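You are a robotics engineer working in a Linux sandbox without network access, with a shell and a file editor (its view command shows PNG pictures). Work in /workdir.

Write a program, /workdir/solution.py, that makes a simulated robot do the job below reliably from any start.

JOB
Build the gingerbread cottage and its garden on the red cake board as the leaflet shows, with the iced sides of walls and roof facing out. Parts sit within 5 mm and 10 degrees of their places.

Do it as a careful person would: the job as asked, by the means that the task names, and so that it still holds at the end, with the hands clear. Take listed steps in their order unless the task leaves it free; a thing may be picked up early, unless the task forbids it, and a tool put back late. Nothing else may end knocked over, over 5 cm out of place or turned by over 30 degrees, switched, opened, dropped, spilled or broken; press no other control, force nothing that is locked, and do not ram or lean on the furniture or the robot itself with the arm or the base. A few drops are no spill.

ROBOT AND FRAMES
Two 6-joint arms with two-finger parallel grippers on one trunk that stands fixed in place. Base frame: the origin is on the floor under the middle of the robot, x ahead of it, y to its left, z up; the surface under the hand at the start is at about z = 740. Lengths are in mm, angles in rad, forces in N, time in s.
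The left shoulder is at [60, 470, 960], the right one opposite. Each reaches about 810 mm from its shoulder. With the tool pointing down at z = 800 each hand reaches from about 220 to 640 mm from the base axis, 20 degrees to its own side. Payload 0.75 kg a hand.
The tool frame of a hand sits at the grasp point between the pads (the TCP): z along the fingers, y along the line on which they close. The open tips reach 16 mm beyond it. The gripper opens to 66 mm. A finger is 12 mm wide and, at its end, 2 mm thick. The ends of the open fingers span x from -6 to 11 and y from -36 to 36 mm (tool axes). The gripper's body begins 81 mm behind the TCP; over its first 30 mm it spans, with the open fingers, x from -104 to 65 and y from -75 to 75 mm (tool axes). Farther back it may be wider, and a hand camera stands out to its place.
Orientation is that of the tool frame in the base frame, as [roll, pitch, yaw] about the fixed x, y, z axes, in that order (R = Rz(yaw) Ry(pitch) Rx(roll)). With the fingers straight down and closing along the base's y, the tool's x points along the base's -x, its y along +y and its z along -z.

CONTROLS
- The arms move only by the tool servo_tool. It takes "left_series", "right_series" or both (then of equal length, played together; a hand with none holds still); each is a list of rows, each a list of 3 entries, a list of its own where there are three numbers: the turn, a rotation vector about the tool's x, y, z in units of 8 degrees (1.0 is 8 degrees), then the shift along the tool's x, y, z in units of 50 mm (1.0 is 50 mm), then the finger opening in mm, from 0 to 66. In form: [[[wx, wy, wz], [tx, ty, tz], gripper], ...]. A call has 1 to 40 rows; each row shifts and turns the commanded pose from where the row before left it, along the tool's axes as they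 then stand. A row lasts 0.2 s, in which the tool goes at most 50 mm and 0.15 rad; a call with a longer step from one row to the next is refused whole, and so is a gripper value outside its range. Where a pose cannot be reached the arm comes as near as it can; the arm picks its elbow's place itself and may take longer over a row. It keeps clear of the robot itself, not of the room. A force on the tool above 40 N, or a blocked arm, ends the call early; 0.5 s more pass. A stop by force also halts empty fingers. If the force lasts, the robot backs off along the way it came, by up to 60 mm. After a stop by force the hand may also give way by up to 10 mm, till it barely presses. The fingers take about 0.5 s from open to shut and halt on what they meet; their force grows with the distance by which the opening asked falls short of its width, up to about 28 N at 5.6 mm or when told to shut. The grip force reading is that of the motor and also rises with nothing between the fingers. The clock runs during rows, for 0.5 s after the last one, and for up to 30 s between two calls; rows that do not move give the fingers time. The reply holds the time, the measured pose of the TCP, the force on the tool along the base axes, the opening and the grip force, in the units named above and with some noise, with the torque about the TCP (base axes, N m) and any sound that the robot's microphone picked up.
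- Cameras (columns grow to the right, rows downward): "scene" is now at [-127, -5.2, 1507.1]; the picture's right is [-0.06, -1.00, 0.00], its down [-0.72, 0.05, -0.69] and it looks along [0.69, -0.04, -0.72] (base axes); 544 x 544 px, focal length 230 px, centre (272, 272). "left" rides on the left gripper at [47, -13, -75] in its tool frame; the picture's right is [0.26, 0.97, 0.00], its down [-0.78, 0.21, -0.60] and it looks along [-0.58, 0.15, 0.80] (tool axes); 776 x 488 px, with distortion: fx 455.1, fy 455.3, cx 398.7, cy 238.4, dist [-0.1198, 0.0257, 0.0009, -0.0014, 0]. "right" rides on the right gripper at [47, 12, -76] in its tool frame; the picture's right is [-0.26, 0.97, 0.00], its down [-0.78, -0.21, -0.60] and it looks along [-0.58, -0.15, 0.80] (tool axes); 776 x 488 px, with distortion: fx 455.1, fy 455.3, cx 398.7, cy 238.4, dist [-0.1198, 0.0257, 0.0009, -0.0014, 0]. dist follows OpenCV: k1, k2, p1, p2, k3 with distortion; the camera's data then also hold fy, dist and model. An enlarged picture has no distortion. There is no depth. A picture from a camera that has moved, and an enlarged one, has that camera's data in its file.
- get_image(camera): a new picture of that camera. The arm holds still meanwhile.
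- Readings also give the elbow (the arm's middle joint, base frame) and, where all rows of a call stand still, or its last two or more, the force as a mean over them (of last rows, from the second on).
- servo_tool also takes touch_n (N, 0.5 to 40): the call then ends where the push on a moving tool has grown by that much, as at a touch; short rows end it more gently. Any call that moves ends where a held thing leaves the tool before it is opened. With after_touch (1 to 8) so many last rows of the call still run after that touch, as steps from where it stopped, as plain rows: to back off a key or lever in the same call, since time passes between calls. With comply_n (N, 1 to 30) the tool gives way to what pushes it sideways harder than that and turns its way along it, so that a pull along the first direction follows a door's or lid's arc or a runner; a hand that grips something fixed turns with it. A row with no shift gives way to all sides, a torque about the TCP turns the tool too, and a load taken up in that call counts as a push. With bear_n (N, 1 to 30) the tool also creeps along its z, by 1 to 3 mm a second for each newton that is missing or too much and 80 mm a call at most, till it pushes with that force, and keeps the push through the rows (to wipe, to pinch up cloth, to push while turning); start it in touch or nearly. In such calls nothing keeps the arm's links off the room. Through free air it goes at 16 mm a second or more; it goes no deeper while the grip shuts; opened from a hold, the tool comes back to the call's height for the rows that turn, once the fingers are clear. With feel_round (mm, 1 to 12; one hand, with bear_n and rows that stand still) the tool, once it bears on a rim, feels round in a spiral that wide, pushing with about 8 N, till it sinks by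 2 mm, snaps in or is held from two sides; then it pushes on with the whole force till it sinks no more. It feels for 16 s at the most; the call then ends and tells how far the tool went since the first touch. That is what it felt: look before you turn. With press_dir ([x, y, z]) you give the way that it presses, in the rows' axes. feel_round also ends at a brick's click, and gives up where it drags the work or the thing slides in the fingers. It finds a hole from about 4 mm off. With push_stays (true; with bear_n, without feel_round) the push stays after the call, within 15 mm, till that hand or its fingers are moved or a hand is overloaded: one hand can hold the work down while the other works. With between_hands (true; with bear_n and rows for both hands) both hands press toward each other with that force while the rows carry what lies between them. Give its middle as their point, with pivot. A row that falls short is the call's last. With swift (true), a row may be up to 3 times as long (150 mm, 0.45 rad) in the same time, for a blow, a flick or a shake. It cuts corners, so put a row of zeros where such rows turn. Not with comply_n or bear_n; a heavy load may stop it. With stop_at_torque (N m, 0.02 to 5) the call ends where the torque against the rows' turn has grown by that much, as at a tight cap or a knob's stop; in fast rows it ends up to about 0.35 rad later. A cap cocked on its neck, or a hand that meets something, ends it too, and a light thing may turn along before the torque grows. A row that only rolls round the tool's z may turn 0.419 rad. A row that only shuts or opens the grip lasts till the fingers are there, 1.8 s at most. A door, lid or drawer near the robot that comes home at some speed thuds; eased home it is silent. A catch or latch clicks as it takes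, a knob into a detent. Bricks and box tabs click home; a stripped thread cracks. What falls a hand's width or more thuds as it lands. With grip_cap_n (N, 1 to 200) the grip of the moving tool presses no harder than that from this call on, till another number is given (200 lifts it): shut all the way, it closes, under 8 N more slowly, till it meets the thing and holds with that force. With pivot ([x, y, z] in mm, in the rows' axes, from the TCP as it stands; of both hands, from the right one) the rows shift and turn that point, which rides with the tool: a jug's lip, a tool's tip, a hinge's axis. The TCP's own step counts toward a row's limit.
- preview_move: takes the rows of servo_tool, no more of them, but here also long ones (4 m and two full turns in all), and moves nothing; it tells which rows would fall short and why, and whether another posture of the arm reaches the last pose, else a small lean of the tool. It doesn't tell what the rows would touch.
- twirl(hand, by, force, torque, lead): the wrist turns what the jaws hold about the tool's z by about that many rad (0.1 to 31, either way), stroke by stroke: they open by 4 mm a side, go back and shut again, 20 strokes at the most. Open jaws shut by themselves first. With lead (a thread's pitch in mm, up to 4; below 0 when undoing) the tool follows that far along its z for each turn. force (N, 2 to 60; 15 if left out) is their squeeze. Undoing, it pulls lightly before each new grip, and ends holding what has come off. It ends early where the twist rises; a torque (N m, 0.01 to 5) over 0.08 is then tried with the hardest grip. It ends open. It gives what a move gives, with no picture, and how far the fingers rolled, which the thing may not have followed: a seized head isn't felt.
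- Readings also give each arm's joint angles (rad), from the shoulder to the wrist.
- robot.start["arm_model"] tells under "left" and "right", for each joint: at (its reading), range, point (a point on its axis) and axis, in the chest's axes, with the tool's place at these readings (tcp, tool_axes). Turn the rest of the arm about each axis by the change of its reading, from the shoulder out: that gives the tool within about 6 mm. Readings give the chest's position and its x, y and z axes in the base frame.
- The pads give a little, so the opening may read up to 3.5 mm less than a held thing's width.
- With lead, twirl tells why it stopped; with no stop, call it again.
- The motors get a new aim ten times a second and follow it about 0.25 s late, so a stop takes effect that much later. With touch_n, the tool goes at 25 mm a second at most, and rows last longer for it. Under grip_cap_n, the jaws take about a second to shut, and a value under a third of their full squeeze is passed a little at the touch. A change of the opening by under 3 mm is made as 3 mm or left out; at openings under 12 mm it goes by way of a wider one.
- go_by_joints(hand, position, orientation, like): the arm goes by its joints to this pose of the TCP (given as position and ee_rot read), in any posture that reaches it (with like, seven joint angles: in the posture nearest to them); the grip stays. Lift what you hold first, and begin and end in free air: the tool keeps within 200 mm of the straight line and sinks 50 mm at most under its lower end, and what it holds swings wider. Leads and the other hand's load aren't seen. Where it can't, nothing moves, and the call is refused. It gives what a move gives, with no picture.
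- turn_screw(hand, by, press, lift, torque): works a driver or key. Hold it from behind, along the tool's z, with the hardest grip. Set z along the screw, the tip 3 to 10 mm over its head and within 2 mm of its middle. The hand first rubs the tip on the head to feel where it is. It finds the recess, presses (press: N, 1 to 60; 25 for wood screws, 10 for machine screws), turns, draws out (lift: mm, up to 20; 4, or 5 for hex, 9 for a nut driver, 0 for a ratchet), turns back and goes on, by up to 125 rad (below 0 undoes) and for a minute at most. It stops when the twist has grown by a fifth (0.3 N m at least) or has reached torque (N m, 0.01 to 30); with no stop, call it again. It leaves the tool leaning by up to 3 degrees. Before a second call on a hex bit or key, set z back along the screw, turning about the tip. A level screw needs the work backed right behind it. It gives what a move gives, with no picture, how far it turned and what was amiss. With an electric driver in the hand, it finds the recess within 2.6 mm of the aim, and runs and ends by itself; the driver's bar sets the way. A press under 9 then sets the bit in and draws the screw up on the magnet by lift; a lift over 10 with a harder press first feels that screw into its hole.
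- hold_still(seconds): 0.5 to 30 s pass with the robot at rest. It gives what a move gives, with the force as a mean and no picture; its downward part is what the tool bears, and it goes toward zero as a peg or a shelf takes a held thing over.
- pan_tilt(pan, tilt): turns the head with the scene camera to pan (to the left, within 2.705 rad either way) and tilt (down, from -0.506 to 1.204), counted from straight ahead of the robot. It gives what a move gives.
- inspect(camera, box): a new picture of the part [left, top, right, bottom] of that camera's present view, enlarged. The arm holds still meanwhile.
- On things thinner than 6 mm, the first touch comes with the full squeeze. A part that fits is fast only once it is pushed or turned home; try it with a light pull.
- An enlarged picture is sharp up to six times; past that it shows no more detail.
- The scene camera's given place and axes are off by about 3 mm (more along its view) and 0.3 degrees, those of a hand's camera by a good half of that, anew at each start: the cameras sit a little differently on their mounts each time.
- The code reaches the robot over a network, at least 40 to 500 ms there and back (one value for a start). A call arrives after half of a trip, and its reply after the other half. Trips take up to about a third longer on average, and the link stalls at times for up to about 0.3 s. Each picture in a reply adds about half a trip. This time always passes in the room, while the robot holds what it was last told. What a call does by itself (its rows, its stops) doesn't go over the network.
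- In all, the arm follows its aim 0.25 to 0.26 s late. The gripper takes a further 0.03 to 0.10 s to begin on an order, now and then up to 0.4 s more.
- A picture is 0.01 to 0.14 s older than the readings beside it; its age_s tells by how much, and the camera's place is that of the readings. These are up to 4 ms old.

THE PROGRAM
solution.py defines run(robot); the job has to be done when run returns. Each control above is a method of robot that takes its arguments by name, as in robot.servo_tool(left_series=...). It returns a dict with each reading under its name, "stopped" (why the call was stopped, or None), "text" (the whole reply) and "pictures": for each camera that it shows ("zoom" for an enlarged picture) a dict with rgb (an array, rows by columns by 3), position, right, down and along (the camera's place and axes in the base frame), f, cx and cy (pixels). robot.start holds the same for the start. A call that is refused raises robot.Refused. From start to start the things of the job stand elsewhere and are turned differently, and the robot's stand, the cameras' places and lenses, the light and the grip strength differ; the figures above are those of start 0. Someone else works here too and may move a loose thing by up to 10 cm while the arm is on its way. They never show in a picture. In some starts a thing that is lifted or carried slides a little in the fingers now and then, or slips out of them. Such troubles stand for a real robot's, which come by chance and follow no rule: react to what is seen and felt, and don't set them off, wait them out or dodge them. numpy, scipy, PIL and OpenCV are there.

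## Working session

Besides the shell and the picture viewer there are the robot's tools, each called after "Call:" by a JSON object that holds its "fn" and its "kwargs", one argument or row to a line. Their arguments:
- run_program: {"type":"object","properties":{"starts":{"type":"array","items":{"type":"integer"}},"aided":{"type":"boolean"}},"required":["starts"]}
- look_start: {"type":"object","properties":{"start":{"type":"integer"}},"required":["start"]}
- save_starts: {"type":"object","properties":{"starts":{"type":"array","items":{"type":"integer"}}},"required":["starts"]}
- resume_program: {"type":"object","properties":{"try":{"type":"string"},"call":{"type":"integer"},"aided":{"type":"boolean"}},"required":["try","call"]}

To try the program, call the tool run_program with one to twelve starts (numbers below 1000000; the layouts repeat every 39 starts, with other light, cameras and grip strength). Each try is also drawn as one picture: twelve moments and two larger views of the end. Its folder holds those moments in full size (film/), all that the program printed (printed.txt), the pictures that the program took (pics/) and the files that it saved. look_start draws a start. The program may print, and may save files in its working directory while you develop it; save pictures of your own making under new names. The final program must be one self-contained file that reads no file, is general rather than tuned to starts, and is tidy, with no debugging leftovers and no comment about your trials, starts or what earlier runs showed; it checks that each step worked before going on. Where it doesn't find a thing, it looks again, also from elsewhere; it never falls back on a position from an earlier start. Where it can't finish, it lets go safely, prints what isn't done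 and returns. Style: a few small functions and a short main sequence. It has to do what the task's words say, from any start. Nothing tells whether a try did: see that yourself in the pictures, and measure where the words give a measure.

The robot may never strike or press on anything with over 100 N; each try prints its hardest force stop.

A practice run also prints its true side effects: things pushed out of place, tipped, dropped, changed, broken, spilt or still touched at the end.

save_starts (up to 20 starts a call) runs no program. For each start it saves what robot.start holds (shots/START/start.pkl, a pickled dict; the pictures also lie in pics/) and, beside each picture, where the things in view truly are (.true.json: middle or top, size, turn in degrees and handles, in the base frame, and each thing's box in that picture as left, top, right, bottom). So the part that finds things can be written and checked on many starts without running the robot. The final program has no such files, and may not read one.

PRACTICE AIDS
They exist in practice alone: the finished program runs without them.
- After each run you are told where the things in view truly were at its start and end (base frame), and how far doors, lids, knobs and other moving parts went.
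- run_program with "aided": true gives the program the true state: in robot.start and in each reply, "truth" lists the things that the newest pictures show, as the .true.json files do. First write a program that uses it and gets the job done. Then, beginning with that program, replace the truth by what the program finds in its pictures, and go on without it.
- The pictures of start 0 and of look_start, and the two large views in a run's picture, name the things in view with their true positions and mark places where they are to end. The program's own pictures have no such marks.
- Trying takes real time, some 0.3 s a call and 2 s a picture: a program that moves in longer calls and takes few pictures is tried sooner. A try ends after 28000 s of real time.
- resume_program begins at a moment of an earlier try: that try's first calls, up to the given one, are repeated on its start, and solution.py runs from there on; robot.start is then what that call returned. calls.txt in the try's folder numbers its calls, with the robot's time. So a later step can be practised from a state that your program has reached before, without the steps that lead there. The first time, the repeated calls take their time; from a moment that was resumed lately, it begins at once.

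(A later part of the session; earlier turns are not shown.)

View /workdir/tmp/a.png

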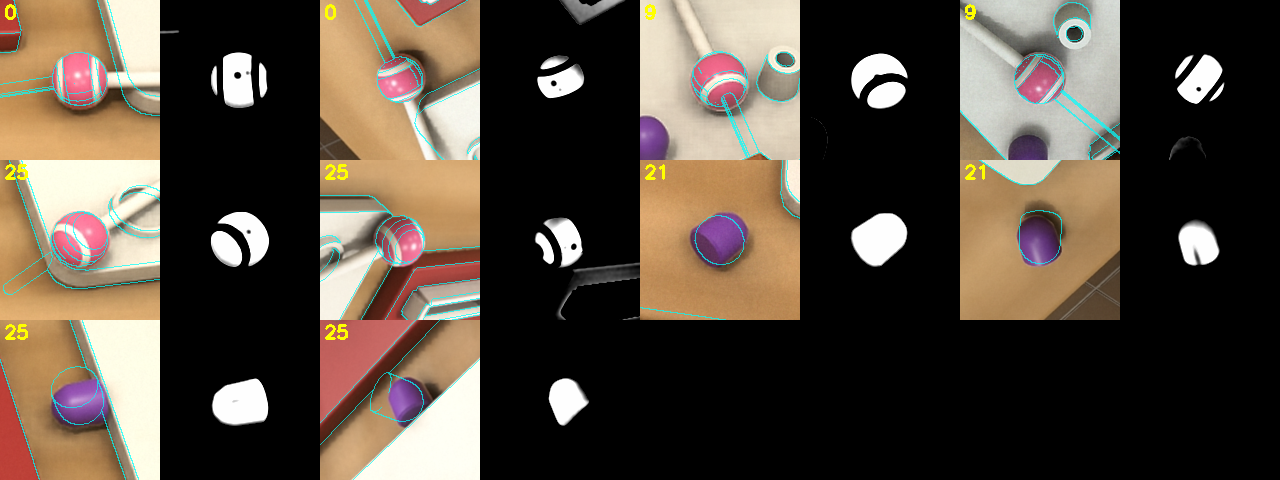

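```bash
cd /workdir && ls && wc -l src/*.py dev/*.py && cat src/a_geometry.py src/b_shapes.py
```

```text
dev
pics
runs
shots
solution.py
src
start0
tmp
   122 src/a_geometry.py
   283 src/b_shapes.py
   374 src/c_vision.py
   150 src/d_hand.py
   227 src/e_plan.py
   270 src/f_bench.py
   139 src/g_skills.py
   104 dev/ba.py
    59 dev/ba2.py
    45 dev/base.py
    18 dev/bench.py
     8 dev/build.py
    24 dev/e1.py
    32 dev/e2.py
    34 dev/e3.py
    24 dev/e4.py
    51 dev/e5.py
    39 dev/fake.py
    94 dev/hooks.py
    22 dev/idt.py
    17 dev/k2.py
    34 dev/kin.py
    23 dev/layouts.py
    25 dev/lib.py
     5 dev/mont.py
     9 dev/montage.py
    35 dev/pt.py
    14 dev/pt2.py
    33 dev/rec.py
    17 dev/state.py
    31 dev/vt.py
    28 dev/x1.py
    10 dev/x2.py
  2400 total
"""Builds the gingerbread cottage and its garden on the cake board.

The program keeps a model of every thing on the table and fits it to the camera pictures.
Each part is picked, passed between the hands where needed, steered over its place by sight,
eased in and checked. Lengths are in mm, poses are 4 x 4 matrices.
"""
import itertools
from collections import namedtuple
from functools import cached_property

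import cv2
import numpy as np
from numpy.linalg import inv, norm
from scipy.spatial import cKDTree
from scipy.spatial.transform import Rotation

TABLE = 740.0
PLATE = 12.0
SLOPE = 40.0
X, Y, Z = np.eye(3)
RANDOM = np.random.default_rng(1)


class Setback(Exception):
    """A step didn't work, so it has to be looked at and tried again."""


# ---------------------------------------------------------------- poses

def pose(rotation=np.eye(3), position=(0, 0, 0)):
    matrix = np.zeros(np.shape(rotation)[:-2] + (4, 4))
    matrix[..., :3, :3], matrix[..., :3, 3], matrix[..., 3, 3] = rotation, position, 1
    return matrix


def shift(x=0.0, y=0.0, z=0.0):
    return pose(position=(x, y, z))


def turn(axis, degrees):
    return pose(Rotation.from_rotvec(np.multiply.outer(np.radians(degrees), axis)).as_matrix())


def apply(matrix, points):
    offset = matrix[:3, 3] if matrix.ndim == 2 else matrix[:, None, :3, 3]
    return np.asarray(points, float) @ matrix[..., :3, :3].swapaxes(-1, -2) + offset


def unit(vectors):
    return vectors / (norm(vectors, axis=-1, keepdims=True) + 1e-12)


def rotation_vector(matrix):
    return Rotation.from_matrix(matrix[..., :3, :3]).as_rotvec()


def gap(a, b):
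    """Distance in mm and angle in degrees between two poses."""
    cosine = ((a * b)[..., :3, :3].sum((-1, -2)) - 1) / 2
    return norm((a - b)[..., :3, 3], axis=-1), np.degrees(np.arccos(cosine.clip(-1, 1)))


def frame(z, x, position=(0, 0, 0)):
    """The pose with this z axis whose x axis is nearest to x."""
    z = unit(np.asarray(z, float))
    x = unit(x - z * (z * x).sum(-1, keepdims=True))
    return pose(np.stack([x, np.cross(z, x), z], -1), position)


def straight(a, b, count):
    """Poses along the straight way from a to b."""
    step, shares = inv(a) @ b, np.linspace(0, 1, count)[:, None]
    return a @ pose(Rotation.from_rotvec(shares * rotation_vector(step)).as_matrix(), shares * step[:3, 3])


def thinned(points, spacing):
    """One of the points from each cell of a grid."""
    return points[np.unique(np.round(points / spacing), axis=0, return_index=True)[1]]


# ---------------------------------------------------------------- arm kinematics

SHOULDER = {'left': np.array([60, 470, 960.0]), 'right': np.array([60, -470, 960.0])}
MIRROR = {'left': np.array([-1, 1, 1, -1, 1, -1]), 'right': np.ones(6)}
UPPER_ARM, FOREARM, HAND = np.array([59.55, 0, 300]), 300.0, 199.8


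def spin(axis, angle):
    """Rotation matrices about axis number 0, 1 or 2."""
    i, j = (axis + 1) % 3, (axis + 2) % 3
    matrix = np.zeros(np.shape(angle) + (3, 3))
    matrix[..., axis, axis] = 1
    matrix[..., i, i] = matrix[..., j, j] = np.cos(angle)
    matrix[..., j, i], matrix[..., i, j] = np.sin(angle), -np.sin(angle)
    return matrix


def links(side, joints):
    """Poses of the upper arm, the forearm and the tool."""
    q = (joints * MIRROR[side]).T
    upper = pose(spin(2, q[0]) @ spin(1, q[1]), SHOULDER[side])
    fore = upper @ pose(spin(1, q[2]) @ spin(2, q[3]), UPPER_ARM)
    return upper, fore, fore @ pose(spin(1, q[4]) @ spin(2, q[5]), FOREARM * Z) @ shift(z=HAND)


def tool_pose(side, joints):
    return links(side, joints)[2]


def joints_for(side, tool):
    """Joint angles for a tool pose or an array of them; NaN where the arm is too short."""
    wrist = tool[..., :3, 3] - HAND * tool[..., :3, 2] - SHOULDER[side]
    upper, crook = norm(UPPER_ARM), np.arctan2(UPPER_ARM[0], UPPER_ARM[2])
    cosine = ((wrist ** 2).sum(-1) - upper ** 2 - FOREARM ** 2) / (2 * upper * FOREARM)
    bend = np.arccos(np.where(abs(cosine) <= 1, cosine, np.nan))
    waist = np.arctan2(wrist[..., 1], wrist[..., 0])
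    lean = (np.arctan2(norm(wrist[..., :2], axis=-1), wrist[..., 2]) - crook
            - np.arctan2(FOREARM * np.sin(bend), upper + FOREARM * np.cos(bend)))
    rest = (spin(2, waist) @ spin(1, lean + bend + crook)).swapaxes(-1, -2) @ tool[..., :3, :3]
    hand = [np.arctan2(rest[..., 1, 2], rest[..., 0, 2]), np.arccos(rest[..., 2, 2].clip(-1, 1)),
            np.arctan2(rest[..., 2, 1], -rest[..., 2, 0])]
    return np.stack([waist, lean, bend + crook] + hand, -1) * MIRROR[side]


# ---------------------------------------------------------------- shapes

WHITE, SHADED, RED, CHERRY = (230, 222, 208), (175, 168, 156), (172, 52, 46), (150, 30, 25)
GINGER, GREEN, WOOD, DARK = (185, 108, 54), (55, 135, 58), (188, 142, 90), (48, 45, 45)
PINK, PURPLE, YELLOW = (230, 102, 133), (117, 68, 141), (216, 170, 42)
UPRIGHT = turn(X, 90)


class Shape:
    """A solid given as faces: (loops of corners, colour), the outer loop counter-clockwise."""

    def __init__(self, faces, grain=3):
        self.faces, self.grain = faces, grain
        loops = [(k, loop) for k, (face, _) in enumerate(faces) for loop in face]
        self.face = np.concatenate([[k] * len(loop) for k, loop in loops])
        self.edges = np.concatenate([np.stack([loop, np.roll(loop, -1, 0)], 1) for _, loop in loops])
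        self.normals = unit(np.array([np.cross(f[0], np.roll(f[0], -1, 0)).sum(0) for f, _ in faces]))
        self.anchors = np.array([face[0].mean(0) for face, _ in faces])
        self.colours = np.array([colour for _, colour in faces], np.float32)
        low, high = self.edges.min((0, 1)), self.edges.max((0, 1))
        self.middle, self.radius, self.colour = (low + high) / 2, norm(high - low) / 2, faces[0][1]

    @cached_property
    def bulk(self):
        """The faces that have the main colour."""
        return Shape([face for face in self.faces if face[1] == self.colour])

    @cached_property
    def heart(self):
        return self.bulk.cloud.mean(0)

    @cached_property
    def cloud(self):
        """Points all over the surface."""
        points = []
        for (loops, _), normal in zip(self.faces, self.normals):
            plane = frame(normal, loops[0][1] - loops[0][0], loops[0][0])
            spots, inset = insets([apply(inv(plane), loop)[:, :2] for loop in loops], self.grain)
            points.append(apply(plane, level(spots[inset > -0.7], 0)))
        return thinned(np.concatenate(points), 0.7 * self.grain)


def insets(loops, spacing):
    """A grid over a flat face with holes, and how far within its edges each spot lies."""
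    ranges = [np.linspace(a, b, int((b - a) / spacing) + 2) for a, b in zip(loops[0].min(0), loops[0].max(0))]
    spots = list(itertools.product(*ranges))
    outer, *holes = [[cv2.pointPolygonTest(loop, spot, True) for spot in spots] for loop in map(np.float32, loops)]
    return np.array(spots), np.min([outer, *-np.array(holes)], 0)


def moved(matrix, faces):
    return [([apply(matrix, loop) for loop in loops], colour) for loops, colour in faces]


def level(outline, z):
    return np.column_stack([outline, np.full(len(outline), z)]).astype(float)


def rectangle(x0, x1, y0, y1):
    return np.array([(x0, y0), (x1, y0), (x1, y1), (x0, y1)], float)


def arc(x, y, radius, start=0, end=360, steps=16):
    angles = np.radians(np.linspace(start, end, steps + 1))
    return np.column_stack([x + radius * np.cos(angles), y + radius * np.sin(angles)])


def mirrored(half):
    """A whole outline from its right half, listed upward."""
    return np.array(list(half) + [(-x, y) for x, y in half[::-1] if x], float)


def sleeve(rings, colour):
    return [([np.array([a[i - 1], a[i], b[i], b[i - 1]])], colour)
            for a, b in zip(rings, rings[1:]) for i in range(len(a))]


def loft(rings, colour):
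    return sleeve(rings, colour) + [([rings[0][::-1]], colour), ([rings[-1]], colour)]


def prism(outline, z0, z1, colour):
    return loft([level(outline, z0), level(outline, z1)], colour)


def box(x0, x1, y0, y1, z0, z1, colour):
    return prism(rectangle(x0, x1, y0, y1), z0, z1, colour)


def circles(profile):
    return [level(arc(0, 0, radius)[:-1], z) for radius, z in profile]


def collar(foot, top, mouth, bore, height, throat):
    """A round socket."""
    return (sleeve(circles([(foot, 0), (top, height), (mouth, height)]), WHITE)
            + sleeve(circles([(mouth, height), (bore, throat), (bore, 0)]), SHADED))


def bars(length, span, height):
    """Two bevelled bars along x with a gap of span between them."""
    near, thick, bevel = span / 2, p('bar_w', 5), p('bar_b', 2)
    section = [(near, 0), (near + thick, 0), (near + thick, height - p('bar_r', 0.8)), (near + thick - p('bar_r', 0.8), height),
               (near + bevel, height), (near, height - p('bar_d', 3))]
    bar = moved(frame(X, Y), prism(section, -length / 2, length / 2, WHITE))
    bar[0] = (bar[0][0], SHADED)
    return bar + moved(turn(Z, 180), bar)


def socket(width, height, depth=6.0):
    """A frame of bars round a foot that is width along x and depth along y."""
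    play, lap = p('play', 1.4), p('lap', 5)
    return (bars(width + play + lap, depth + play, height)
            + moved(turn(Z, 90), bars(depth + play + lap, width + play, height)))


def slab(length, width, radius, colour):
    x, y = length / 2 - radius, width / 2 - radius
    corners = [(x, y), (-x, y), (-x, -y), (x, -y)]
    outline = np.vstack([arc(*c, radius, 90 * k, 90 * k + 90, 3) for k, c in enumerate(corners)])
    return prism(outline, -PLATE, 0, colour)


def cookie(outline, icing, colour=GINGER, holes=(), both_sides=False):
    """A flat part, x across, z up and iced on its -y side."""
    rings = [outline] + [hole[::-1] for hole in holes]
    faces = [([level(r, 3) for r in rings], colour), ([level(r, -3)[::-1] for r in rings], colour)]
    for ring in rings:
        faces += sleeve([level(ring, -3), level(ring, 3)], colour)
    for line in icing:
        line = np.array(line, float)
        beside = unit(np.gradient(line, axis=0)) @ [[0, -1], [1, 0]] * p('ice_w', 0.95)
        band = [([level(np.vstack([line + beside, (line - beside)[::-1]]), 3 + p('ice_h', 0.7))], WHITE)]
        faces += band + (moved(turn(Y, 180), band) if both_sides else [])
    return Shape(moved(UPRIGHT, faces))


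def window(x, z, half):
    steps = (-half, 0, half)
    return ([[(x - half, z + d), (x + half, z + d)] for d in steps]
            + [[(x + d, z - half), (x + d, z + half)] for d in steps])


def slot(mouth, end):
    """The outline of a cross-lap slot at x = 45, from its inner to its outer lip."""
    half, lip = p('slot_w', 3.7), mouth + np.sign(end - mouth) * 2
    return [(43 - half, mouth), (45 - half, lip), (45 - half, end), (45 + half, end),
            (45 + half, lip), (47 + half, mouth)]


PEAK = p('eave', 56) + 65 * np.tan(np.radians(SLOPE))


def wall_shape():
    outline = mirrored([(65, 0), (65, 66)] + slot(66, p('wslot', 32))[::-1])
    x, z, half = p('wwx', 19), p('wwz', 33), p('wwh', 11)
    return cookie(outline, window(x, z, half) + window(-x, z, half))


def gable_shape(with_door):
    a, b, top = p('tab0', 52.4), p('tab1', 36.4), p('tabh', 9.5)
    tab = np.array([(a, 0), (a, top - 2), (a - 2, top), (b + 2, top), (b, top - 2), (b, 0)])
    tab = apply(shift(0, PEAK) @ turn(Z, -SLOPE), level(tab, 0))[:, :2]
    doorway = [(0, p('dw3', 43)), (p('dw1', 9.2), p('dw2', 39.2)), (13, p('dw0', 30)), (13, 0)] if with_door else []
    outline = mirrored(doorway + slot(0, p('gslot', 34)) + [(65, 0), (65, p('eave', 56)), *tab, (0, PEAK)])
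    z, r = p('rwz', 77), p('rwr', 10.7)
    icing = [arc(0, z, r), [(-r, z), (r, z)], [(0, z - r), (0, z + r)]]
    r = p('archr', 17)
    arch = [[(r, 2), *arc(0, p('archz', 30), r, 0, 180, 8), (-r, 2)]]
    return cookie(outline, icing + (arch if with_door else window(0, p('gwz', 33), p('gwh', 14))))


def roof_shape():
    x, z = p('notchx', 5.5), p('notchz', 87.2)
    outline = mirrored([(65, 0), (65, 92), (x, 92), (x, z)])
    h = p('holew', 4.5)
    holes = [rectangle(x - h, x + h, p('hole0', 38.5), p('hole1', 56.8)) for x in (-45, 45)]
    icing = [arc(16 * k - 8 * (count - 1), p('scz', 12.5) + p('scd', 16) * row, p('scr', 7.8), 180, 360, 5)
             for row, count in enumerate((8, 7, 4, 3, 8)) for k in range(count)]
    return cookie(outline, icing, holes=holes)


def door_shape():
    outline = mirrored([(10.5, 0), (12, 1.5), (12, p('do0', 30)), (p('do1', 8.5), p('do2', 38.5)), (0, 42)])
    return cookie(outline, [arc(0, p('doz', 27.5), p('dor', 6))], CHERRY, both_sides=True)


def tree_shape():
    w = p('trw', 9.5)
    outline = mirrored([(w - 3, 0), (w, 3), (w, p('tr0', 16)), (23, p('tr0', 16)), (p('tr1', 11), p('tr2', 36)), (p('tr3', 17.3), p('tr2', 36)),
                        (p('tr4', 6.5), p('tr5', 54)), (p('tr6', 11.5), p('tr5', 54)), (0, 72)])
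    icing = [[(-x, z + sag), (-x / 2, z), (x / 2, z), (x, z + sag)]
             for x, z, sag in ((15, p('ga0', 20.7), 3), (11, p('ga1', 39.7), 3), (p('ga3', 6), p('ga2', 57), 2))]
    return cookie(outline, icing, GREEN, both_sides=True)


def fence_shape():
    z = p('fe0', 28)
    outline = mirrored([(25, 0), (27, 2), (27, z), (18, 37), (9, z), (0, 37)])
    icing = [[(-24, p('fe1', 20.5)), (24, p('fe1', 20.5))]] + [[(x, p('fe2', 13)), (x, p('fe3', 30.5))] for x in (-18, 0, 18)]
    return cookie(outline, icing, both_sides=True)


def chimney_shape():
    x, y, z, top = p('chx', 15), p('chy', 12), p('chz', 11.5), p('chtop', 32.5)
    section = mirrored([(x - z / np.tan(np.radians(SLOPE)), z), (x, 0), (x, top)])
    return Shape(moved(UPRIGHT, prism(section, -y, y, GINGER)) + box(-16, 16, -13, 13, top, 38, WHITE)
                 + box(-p('tox', 3), p('tox', 3), -p('toy', 4), p('toy', 4), p('toz', 0.5), z, GINGER))


def lollipop_shape():
    heights = np.array([-10.2, -9, -p('b2', 7.4), -p('b1', 5), -1.8, 1.8, p('b1', 5), p('b2', 7.4), 9, 10.2]) / 10.4
    rings = circles(np.column_stack([np.sqrt(1 - heights ** 2), heights]) * p('ballr', 10.4) + (0, p('ballz', 52.5)))
    ball = [(loops, WHITE if k // 16 in (2, 6) else PINK) for k, (loops, _) in enumerate(loft(rings, PINK))]
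    return Shape(ball + loft(circles([(p('stick', 2.5), 0), (p('stick', 2.5), 43)]), WHITE))


def gumdrop_shape(colour):
    return Shape(loft(circles([(p('gr0', 9), 0), *arc(0, p('gz', 11), p('gr', 9), 0, 80, 4)]), colour))


ACROSS = turn(Z, -90)
HOUSE = shift(p('house', 45))
DOOR_PLACE = shift(p('doorx', -22), p('doory', -18.5))
TREE_PLACES = [shift(x, y) @ ACROSS for x, y in ((p('tx0', 88), p('ty', 110)), (p('tx1', 18), p('ty', 110)), (p('tx0', 88), -p('ty', 110)))]
LOLLIPOP_PLACES = [shift(p('lx', -46), y) for y in (p('ly', 95), -p('ly', 95))]
FENCE_PLACES = [shift(p('fx', -102), y) @ ACROSS for y in (p('fy', 98), -p('fy', 98))]
RING_PLACES = [shift(x, y) for x in (p('rx0', -62), p('rx1', -105)) for y in (p('ry', 30), -p('ry', 30))]
RACK_SLOTS = [shift(54 * k - 135, -20) @ ACROSS for k in range(6)]
RACK_DOOR, RACK_CHIMNEY = shift(-110, -20 + 110), shift(-35, -20 + 110) @ ACROSS
TRAY_TREES = [shift(p('ttx', 70), y) @ ACROSS for y in (75, 0, -75)]
TRAY_FENCES = [shift(p('ttx', 70) - 130, y) @ ACROSS for y in (50, -50)]
TRAY_CONES = [shift(p('tcx', 0), y) for y in (p('tcy', 50), p('tcy2', -30))]
TRAY_RINGS = [shift(p('trx', -125), y * p('try', 25) + p('try0', 0)) for y in (-3, -1, 1, 3)]


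def spread(places, faces):
    return [face for place in places for face in moved(place, faces)]


def board_shape():
    rails = bars(p('rail_l', 74), 6 + p('play', 1.4), p('rail_h', 7)) + moved(turn(Z, 90), bars(p('stop_l', 13), p('stop_s', 131.4), p('stop_h', 7)))
    return Shape(slab(p('bl', 250), p('bw', 280), 1.5, RED) + spread([HOUSE @ shift(y=45), HOUSE @ shift(y=-45)], rails)
                 + moved(DOOR_PLACE, socket(24, p('door_h', 12))) + spread(TREE_PLACES, socket(2 * p('trw', 9.5), p('tree_h', 12)))
                 + spread(FENCE_PLACES, socket(54, p('fence_h', 12)))
                 + spread(LOLLIPOP_PLACES, collar(p('c0', 9.7), p('c1', 7.8), p('c2', 3.3), p('c2', 3.3), p('c_h', 16), 15))
                 + spread(RING_PLACES, collar(p('r0', 13.5), p('r1', 13), p('r2', 10.3), p('r3', 10), p('r_h', 6), 2)))


def rack_shape():
    holders = [face for place, height in zip(RACK_SLOTS, (p('h0', 12), p('h0', 12), p('h1', 22), p('h1', 22), p('h2', 14), p('h2', 14)))
               for face in moved(place, socket(130, height))]
    return Shape(moved(shift(p('rox', 0), p('roy', 0)), slab(p('rl', 318), p('rw', 228), 10, WHITE)) + holders + moved(RACK_DOOR, socket(24, p('h3', 12)))
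                 + moved(RACK_CHIMNEY, socket(30, p('h4', 5), 24)))


def tray_shape():
    return Shape(moved(shift(0, p('toy0', 0)), slab(p('tl', 290), p('tw', 225), 10, WHITE)) + spread(TRAY_TREES, socket(2 * p('trw', 9.5), p('h5', 12)))
                 + spread(TRAY_FENCES, socket(54, p('h6', 12)))
                 + spread(TRAY_CONES, collar(p('tc0', 8), p('tc1', 6.5), 3.3, 3.3, p('tc_h', 16), 15))
                 + spread(TRAY_RINGS, collar(p('tr_0', 12.5), p('tr_0', 12.5), p('tr_1', 10), p('tr_1', 10), p('tr_h', 3), 2)))


def leaflet_shape():
    return Shape(moved(shift(190, 0, -PLATE) @ turn(Y, 20), box(0, 4, -215, 215, 0, 297, WHITE)), grain=8)


def finger_shapes(sign):
    """The wedge and the root of the finger on the tool's +y or -y side, with its pad at y = 0."""
    wedge = loft([level(rectangle(-20.5, 17.7, 5.3, 22.9), -32.2), level(rectangle(-1.9, 7.9, -0.1, 1.7), 16)], DARK)
    outline = mirrored([(18, -70), (28, -53), (27.5, -46.3), (24.7, -42), (17, -32.2)])
    root = moved(UPRIGHT, prism(outline, -26, -6.8, DARK))
    return [Shape([([face[::sign] * (1, sign, 1)], DARK) for (face,), _ in faces]) for faces in (wedge, root)]


def palm_shape(side):
    """The gripper's rail, motor, cameras and wrist."""
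    lens = -13 if side == 'left' else 13
    return Shape(box(-20, 20, -75, 75, -95, -70, DARK) + box(-34, 32, -35, 35, -94, -80, DARK)
                 + box(-38, 15, -17, 17, -165, -93, DARK) + box(-114, -38, -22, 22, -134, -92, DARK)
                 + box(30, 64, lens - 9, lens + 9, -91, -77, DARK) + box(-22, 22, -28, 28, -220, -135, DARK), grain=6)
```

```bash
cd /workdir && cat src/c_vision.py
```

```text
# ---------------------------------------------------------------- the model and its pictures

SURE, DOUBTFUL = 0.52, 0.33


class Body:
    """A thing in the model; local is its pose in its parent's frame."""

    def __init__(self, name, shape=None, parent=None, local=np.eye(4), sharp=True):
        self.name, self.shape, self.parent, self.local, self.sharp = name, shape, parent, local, sharp

    @property
    def pose(self):
        return self.parent.pose @ self.local if self.parent else self.local

    @property
    def centre(self):
        return apply(self.pose, self.shape.middle)

    def put(self, where, parent):
        self.parent, self.local = parent, inv(parent.pose) @ where if parent else where

    def rides_on(self, other):
        return self is other or (self.parent is not None and self.parent.rides_on(other))

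    def twists(self):
        """The body's six freedoms in its own frame, as rows of (shift, turn)."""
        return np.diag([1, 1, 1] + [np.radians(1)] * 3)

    def nudge(self, step):
        self.local = self.local @ pose(Rotation.from_rotvec(np.radians(step[3:])).as_matrix(), step[:3])


def tones(rgb):
    """Brightness and two hues, on a log scale so that their steps ignore the light."""
    mix = np.array([[1, 1, 1], [3, -3, 0], [0, 3, -3]], np.float32) / 3
    return cv2.GaussianBlur(cv2.transform(np.log(rgb + np.float32(25)), mix), (0, 0), 0.9)


def near_clipped(edges, face, near=5.0):
    """Cuts the faces' edges at a plane just ahead of the camera."""
    behind = edges[:, :, 2] < near
    cut = behind[:, 0] != behind[:, 1]
    a, b = edges[cut, 0], edges[cut, 1]
    crossings = a + (b - a) * ((near - a[:, 2]) / (b[:, 2] - a[:, 2]))[:, None]
    stubs = np.stack([np.where(behind[cut, :1], b, a), crossings], 1)
    whole = ~behind.any(1)
    return (np.concatenate([edges[whole], stubs, crossings.reshape(-1, 2, 3)]),
            np.concatenate([face[whole], face[cut], face[cut][::2]]))


def runs(starts, counts):
    """For ranges of integers: which range each member belongs to, and the members."""
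    which = np.repeat(np.arange(len(counts)), counts)
    return which, np.arange(len(which)) + (starts - np.cumsum(counts) + counts)[which]


def rasterise(corners, face, planes, width, height):
    """The nearest face at each pixel, as nearness * 2 ** 16 + its number + 1."""
    (u0, v0), (u1, v1) = corners.transpose(1, 2, 0)
    top, bottom = np.ceil(np.sort([v0, v1], 0) - 0.5).clip(0, height).astype(int)
    edge, row = runs(top, bottom - top)
    column = np.ceil(u0[edge] + (row + 0.5 - v0[edge]) * (u1 - u0)[edge] / (v1 - v0)[edge] - 0.5)
    crossings = np.sort((face[edge] * height + row) * (width + 1) + column.clip(0, width).astype(int))
    line, first = np.divmod(crossings[::2], width + 1)
    span, column = runs(first, crossings[1::2] - crossings[::2])
    face, row = np.divmod(line, height)
    a, b, c = planes[face].T * 1e9
    nearness = (a[span] * column + (a / 2 + b * (row + 0.5) + c)[span]).astype(int)
    keys = np.zeros(height * width, int)
    np.maximum.at(keys, (row * width)[span] + column, (nearness << 16) + (face + 1)[span])
    return keys.reshape(height, width)


class View:
    """A picture together with the body of the camera that took it."""

    def __init__(self, camera, picture):
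        self.camera, self.rgb = camera, picture['rgb']
        self.focal, self.centre = picture['f'], np.array([picture['cx'], picture['cy']])
        self.size = np.array(self.rgb.shape[1::-1]) // 8 * 8
        self.rgb = self.rgb[:self.size[1], :self.size[0]]

    def pixels(self, points):
        local = apply(inv(self.camera.pose), points)
        return local[..., :2] / local[..., 2:] * self.focal + self.centre

    def rays(self, pixels):
        """Directions to these pixels, one unit long along the camera's axis."""
        slopes = (np.asarray(pixels, float) - self.centre) / self.focal
        return np.concatenate([slopes, np.ones_like(slopes[..., :1])], -1) @ self.camera.pose[:3, :3].T

    def at_height(self, pixels, z):
        eye, rays = self.camera.pose[:3, 3], self.rays(pixels)
        return eye + rays * ((z - eye[2]) / rays[..., 2:])

    def may_show(self, body):
        corners = self.rays([(0, 0), (self.size[0], 0), self.size, (0, self.size[1])])
        walls = unit(np.cross(corners, np.roll(corners, -1, 0)))
        return (walls @ (body.centre - self.camera.pose[:3, 3])).min() > -body.shape.radius

    def render(self, bodies, scale):
        """The model as this camera sees it: depth keys, and each face's colour and owner."""
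        seen_from = inv(self.camera.pose)
        edges, faces, planes, colours, owners = [], [], [], [[WOOD]], [-1]
        for number, body in enumerate(bodies):
            shape, world = body.shape, body.pose
            local = seen_from @ world
            normals = shape.normals @ local[:3, :3].T
            offsets = (normals * apply(local, shape.anchors)).sum(1)
            front = (offsets < -1e-3)[shape.face]
            edges.append(apply(local, shape.edges[front]))
            faces.append(shape.face[front] + len(owners) - 1)
            planes.append(normals / np.minimum(offsets, -1e-3)[:, None])
            colours.append(DARK + (shape.colours - DARK) * (0.74 + 0.26 * shape.normals @ world[2, :3])[:, None])
            owners += [number] * len(normals)
        edges, faces = near_clipped(np.concatenate(edges), np.concatenate(faces))
        focal, (cx, cy) = self.focal / scale, self.centre / scale
        planes = np.concatenate(planes) @ np.array([[1, 0, -cx], [0, 1, -cy], [0, 0, focal]]) / focal
        keys = rasterise(edges[..., :2] / edges[..., 2:] * focal + (cx, cy), faces, planes, *self.size // scale)
        return keys, np.concatenate(colours).astype(np.float32), np.array(owners)


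def camera_pose(picture):
    return frame(picture['along'], np.array(picture['right']), picture['position'])


class Camera(Body):
    """Takes enlarged pictures of a ball of space."""

    def __init__(self, robot, name, parent, local):
        super().__init__(name, None, parent, local)
        self.robot, self.whole = robot, View(self, robot.start['pictures'][name])

    def box(self, centre, radius):
        depth = max(apply(inv(self.pose), centre)[2], 1)
        size, half = self.whole.size, max(radius * self.whole.focal / depth, 20)
        half = np.minimum(half * size / size[1], size / 2)
        middle = self.whole.pixels(centre).clip(half, size - half)
        return np.concatenate([middle - half, middle + half])

    def snap(self, centre, radius):
        reply = self.robot.inspect(camera=self.name, box=self.box(centre, radius).tolist())
        return View(self, reply['pictures']['zoom'])

    def foresee(self, centre, radius):
        """The view that snap would give, without its picture."""
        box = self.box(centre, radius)
        zoom = self.whole.size[0] / (box[2] - box[0])
        cx, cy = (self.whole.centre - box[:2]) * zoom
        return View(self, {'rgb': self.whole.rgb, 'f': self.whole.focal * zoom, 'cx': cx, 'cy': cy})


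class Outline:
    """Points on the model's visible edges in one view, to be matched with its picture."""

    def __init__(self, view, bodies, scale, most=260):
        bodies = [body for body in bodies if view.may_show(body)] or bodies
        keys, colours, owners = view.render(bodies, scale // 2)
        size = tuple(view.size // scale)
        drawn = cv2.resize(colours[keys & 0xFFFF], size, interpolation=cv2.INTER_AREA)
        self.drawn = tones(drawn)
        self.real = tones(cv2.resize(view.rgb, size, interpolation=cv2.INTER_AREA))
        nearest = cv2.dilate(keys.astype(float), np.ones((5, 5)))[::2, ::2].astype(int)
        slopes = np.stack(np.gradient(self.drawn, axis=(1, 0)), 2)
        owner = owners[nearest & 0xFFFF]
        on_edge = (slopes ** 2).sum((2, 3)) > 0.05 ** 2
        on_edge &= cv2.morphologyEx((keys & 0xFFFF).astype(np.uint16), cv2.MORPH_GRADIENT,
                                    np.ones((2, 2)))[1::2, 1::2] > 0
        on_edge &= np.array([body.sharp for body in bodies] + [False])[owner]
        on_edge[:4], on_edge[-4:], on_edge[:, :4], on_edge[:, -4:] = False, False, False, False
        rows, columns = np.nonzero(on_edge)
        crowd = np.bincount(owner[rows, columns], minlength=1)[owner[rows, columns]]
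        keep = RANDOM.random(len(rows)) * crowd < most * np.sqrt(crowd / most).clip(1)
        rows, columns = rows[keep], columns[keep]
        self.view, self.bodies, self.scale, self.owner = view, bodies, scale, owner[rows, columns]
        self.spots = np.column_stack([columns, rows]).astype(np.float32)
        self.slopes = slopes[rows, columns]
        self.normals = np.linalg.eigh(self.slopes @ self.slopes.swapaxes(1, 2))[1][..., 1]
        self.depths = 1e9 / (nearest[rows, columns] >> 16)

    def flow(self, free):
        """How far each point moves in the picture for one sigma of each freedom."""
        camera = self.view.camera.pose
        rays = self.view.rays((self.spots + 0.5) * self.scale)
        points, slopes = camera[:3, 3] + rays * self.depths[:, None], rays @ camera[:3, :2]
        columns = []
        for node, sigma in free.items():
            rides = np.array([body.rides_on(node) for body in self.bodies], float)[self.owner]
            rides -= self.view.camera.rides_on(node)
            twists, at = node.twists() * np.array(sigma)[:, None], node.pose
            motion = twists[:, :3] + np.cross(twists[:, 3:], apply(inv(at), points)[:, None])
            motion = motion @ (at[:3, :3].T @ camera[:3, :3]) * (rides / self.depths)[:, None, None]
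            columns.append(motion[..., :2] - motion[..., 2:] * slopes[:, None])
        return np.concatenate(columns, 1) * self.view.focal / self.scale

    def rates(self, free):
        """The part of the flow that goes across the edges."""
        return np.einsum('nkd,nd->nk', self.flow(free), self.normals)

    def profiles(self, image, reach):
        line = self.spots[:, None] + np.arange(-reach, reach + 1, dtype=np.float32)[:, None] * self.normals[:, None]
        return np.diff(cv2.remap(image, line, None, cv2.INTER_LINEAR, borderMode=cv2.BORDER_REPLICATE), axis=1)

    def likeness(self, reach):
        """For each point and each shift across its edge, the match from -1 to 1."""
        if not len(self.spots):
            return np.zeros((0, 2 * reach + 1))
        drawn = self.profiles(self.drawn, 3) * np.hanning(8)[1:-1, None]
        real = np.lib.stride_tricks.sliding_window_view(self.profiles(self.real, reach + 3), 6, 1)
        real = real * np.hanning(8)[1:-1]
        return (2 * np.einsum('nkc,nsck->ns', drawn, real)
                / ((drawn ** 2).sum((1, 2))[:, None] + (real ** 2).sum((2, 3)) + 0.002))

    def scorer(self, flow):
        """A function that rates many trial steps by the edges that they bring into line."""
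        flow = flow.astype(np.float32)
        moving = np.nonzero(abs(flow).max((1, 2)) > 0.02)[0]
        use = moving[::len(moving) // 250 + 1]
        real = np.stack(np.gradient(self.real, axis=(1, 0)), 2).reshape(*self.real.shape[:2], 6)
        real, drawn = np.pad(real, ((1, 1), (1, 1), (0, 0))), self.slopes[use].reshape(-1, 6)
        limit, power = np.array(real.shape[1::-1]) - 1, (drawn ** 2).sum(1) + 0.001

        def score(steps):
            spots = self.spots[use] + np.tensordot(steps.astype(np.float32), flow[use], (1, 1)) + 1.5
            spots = spots.clip(0, limit).astype(int)
            found = real.reshape(-1, 6).take(spots[..., 1] * real.shape[1] + spots[..., 0], 0)
            match = 2 * np.einsum('knc,nc->kn', found, drawn) / (np.einsum('knc,knc->kn', found, found) + power)
            return (match.clip(0) ** 2).sum(1) * len(moving) / max(len(use), 1)
        return score


def rough_step(outlines, free, offset):
    """Searches the freedoms of each body in turn, widely at first and then round the best trials."""
    step = np.zeros(len(offset))
    flows = [outline.flow(free) for outline in outlines]
    for k in range(len(free)):
        own, scorers = slice(6 * k, 6 * k + 6), []
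        for outline, flow in zip(outlines, flows):
            scorers.append(outline.scorer(flow[:, own]))
        best = np.zeros((1, 6))
        for width, count in ((1.2, 700), (0.4, 250), (0.2, 200), (0.1, 150), (0.05, 100)):
            trials = best[np.arange(count) % len(best)]
            trials = np.vstack([best, trials + width * RANDOM.normal(size=(count, 6))])
            merit = sum(score(trials) for score in scorers) - 0.5 * ((trials + offset[own]) ** 2).sum(1)
            best = trials[np.argsort(-merit)[:count // 30]]
        step[own] = best[0]
        for outline, flow in zip(outlines, flows):
            outline.spots = outline.spots + np.tensordot(flow[:, own], best[0], (1, 0)).astype(np.float32)
    return step


def fine_step(outlines, free, offset, reach):
    """Robust least squares on the edges' shifts. Gives the step and each point's match."""
    rates = np.concatenate([o.rates(free) for o in outlines])
    curves = np.concatenate([o.likeness(reach) for o in outlines])
    slack = np.concatenate([0.6 * o.view.focal / o.scale / o.depths for o in outlines])
    shifts, rows, step = np.arange(-reach, reach + 1), np.arange(len(rates)), np.zeros(len(offset))
    for window in np.hypot.outer(np.geomspace(reach / 1.5, 0.7, 7), slack):
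        expected = rates @ step
        peak = (curves - 0.15 * ((shifts[:, None] - expected) / (window + 1)).T ** 2)[:, 1:-1].argmax(1) + 1
        before, match, after = (curves[rows, peak + d] for d in (-1, 0, 1))
        found = shifts[peak] + ((after - before) / (2 * (2 * match - before - after).clip(0.02))).clip(-1, 1)
        match = match * np.exp(-0.5 * ((found - expected) / (1.3 * window)) ** 2)
        weights = (match - 0.3).clip(0) / (1 + slack ** 2 / 2)
        information = rates.T * weights @ rates + np.eye(len(step))
        step = np.linalg.solve(information, rates.T @ (weights * found) - offset)
    return step, match


class Fit:
    """Moves the free bodies, each within its six sigmas, till the model matches the views."""

    def __init__(self, views, bodies, sought, steady={}, rough=(8, 4)):
        self.views, self.free = views, sought | steady
        self.sigmas = np.concatenate(list(self.free.values()))
        self.offset = np.zeros(len(self.sigmas))
        for scale in rough:
            self.advance(rough_step([Outline(v, bodies, scale) for v in views], sought, self.offset))
        for scale, reach in ((4, 5), (2, 5), (2, 3)):
            outlines = [Outline(v, bodies, scale) for v in views]
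            step, self.matches = fine_step(outlines, self.free, self.offset, reach)
            self.advance(step)
        self.matched, self.state = self.matches > 0.55, snapshot(self.free)
        self.owners = np.concatenate([np.array(o.bodies)[o.owner] for o in outlines])
        self.sources = np.concatenate([[o.view] * len(o.owner) for o in outlines])

    def advance(self, step):
        self.offset += step
        for node, part in zip(self.free, (step * self.sigmas).reshape(-1, 6)):
            node.nudge(part)

    def support(self, body):
        """The share of a body's visible edges that the pictures bear out."""
        own = self.owners == body
        return self.matched[own].sum() / (own.sum() + 10)

    def evidence(self, body):
        return (self.matches[self.owners == body] - 0.5).sum()

    def agreement(self, view):
        own = self.sources == view
        return (self.matched[own].sum() + 30) / (own.sum() + 50)

    def trust(self, body):
        return min([self.support(body)] + [self.agreement(view) for view in self.views])


def snapshot(nodes):
    return {node: dict(vars(node)) for node in nodes}


def restore(state):
    for node, values in state.items():
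        vars(node).update(values)
        node.nudge(np.zeros(6))


def careful_fit(views, bodies, sought, subject, steady={}):
    """Fits, and searches again more widely as long as the pictures don't bear the result out."""
    start, fits = snapshot(sought | steady), []
    for width in (1, 2, 3, 4):
        restore(start)
        fits.append(Fit(views, bodies, {node: width * np.array(sigma) for node, sigma in sought.items()}, steady))
        if fits[-1].trust(subject) > SURE:
            break
    best = max(fits, key=lambda fit: fit.trust(subject) + fit.matched.mean() + 0.07 * (fit is fits[0]))
    restore(best.state)
    return best


def colour_map(view, bodies, colour):
    """For each pixel, from -1 to 1, how much better this colour explains it than the model does."""
    keys, colours, _ = view.render(bodies, 1)
    real, drawn = tones(view.rgb)[..., 1:], tones(colours[keys & 0xFFFF])[..., 1:]
    real = real - np.median(real - drawn, (0, 1))
    rivals = [rival for rival in (WHITE, WOOD, PINK, PURPLE, YELLOW, RED) if rival != colour and (rival, colour) != (RED, CHERRY)]
    own, *others = [norm(real - tones(np.float32([[rgb]]))[..., 1:], axis=2) for rgb in [colour] + rivals]
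    return ((np.min([*others, norm(real - drawn, axis=2)], 0) - own) / 0.15).clip(-1, 1)


def patches(image):
    """The pixels of each patch in a colour map, the largest patch first."""
    mask = cv2.morphologyEx(np.uint8(image > 0.3), cv2.MORPH_OPEN, np.ones((3, 3)))
    count, labels = cv2.connectedComponents(cv2.dilate(mask, np.ones((3, 3))))
    return sorted((np.argwhere(labels == k)[:, ::-1] + 0.5 for k in range(1, count)), key=len, reverse=True)


def guesses(views, bodies, shape, spot, sunk, count=600):
    """Poses for the heart of a shape, near a spot, in which it covers its colour in the views; the best first."""
    maps = [cv2.GaussianBlur(colour_map(view, bodies, shape.colour), (0, 0), 1.5) for view in views]
    points = RANDOM.choice(shape.bulk.cloud, 120) - shape.heart

    def merit(poses):
        total = 0
        for view, image in zip(views, maps):
            pixels = view.pixels(apply(poses, points))
            offsets = pixels - pixels.mean(1, keepdims=True)
            columns, rows = pixels.clip(0, view.size - 1).astype(int).T
            total += np.sqrt(np.linalg.det(offsets.swapaxes(1, 2) @ offsets)) * (image[rows, columns].mean(0) + 0.3)
        return total - abs(total) * sunk(poses)

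    poses = pose(Rotation.random(count, RANDOM).as_matrix(), spot + RANDOM.normal(size=(count, 3)) * 12)
    merits = merit(poses)
    for width in np.geomspace(1, 0.06, 60):
        steps = RANDOM.normal(size=(2, count, 3)) * width * RANDOM.random((2, count, 1))
        trials = poses @ pose(Rotation.from_rotvec(0.6 * steps[0]).as_matrix(), 12 * steps[1])
        poses, merits = np.concatenate([poses, trials]), np.stack([merits, merit(trials)])
        winners = np.arange(count) + count * merits.argmax(0)
        winners = winners[np.argsort(-merits.max(0))][np.arange(count) % int(0.95 * count)]
        poses, merits = poses[winners], merits.flat[winners]
    return poses[merits > 0.8 * merits.max()]
```

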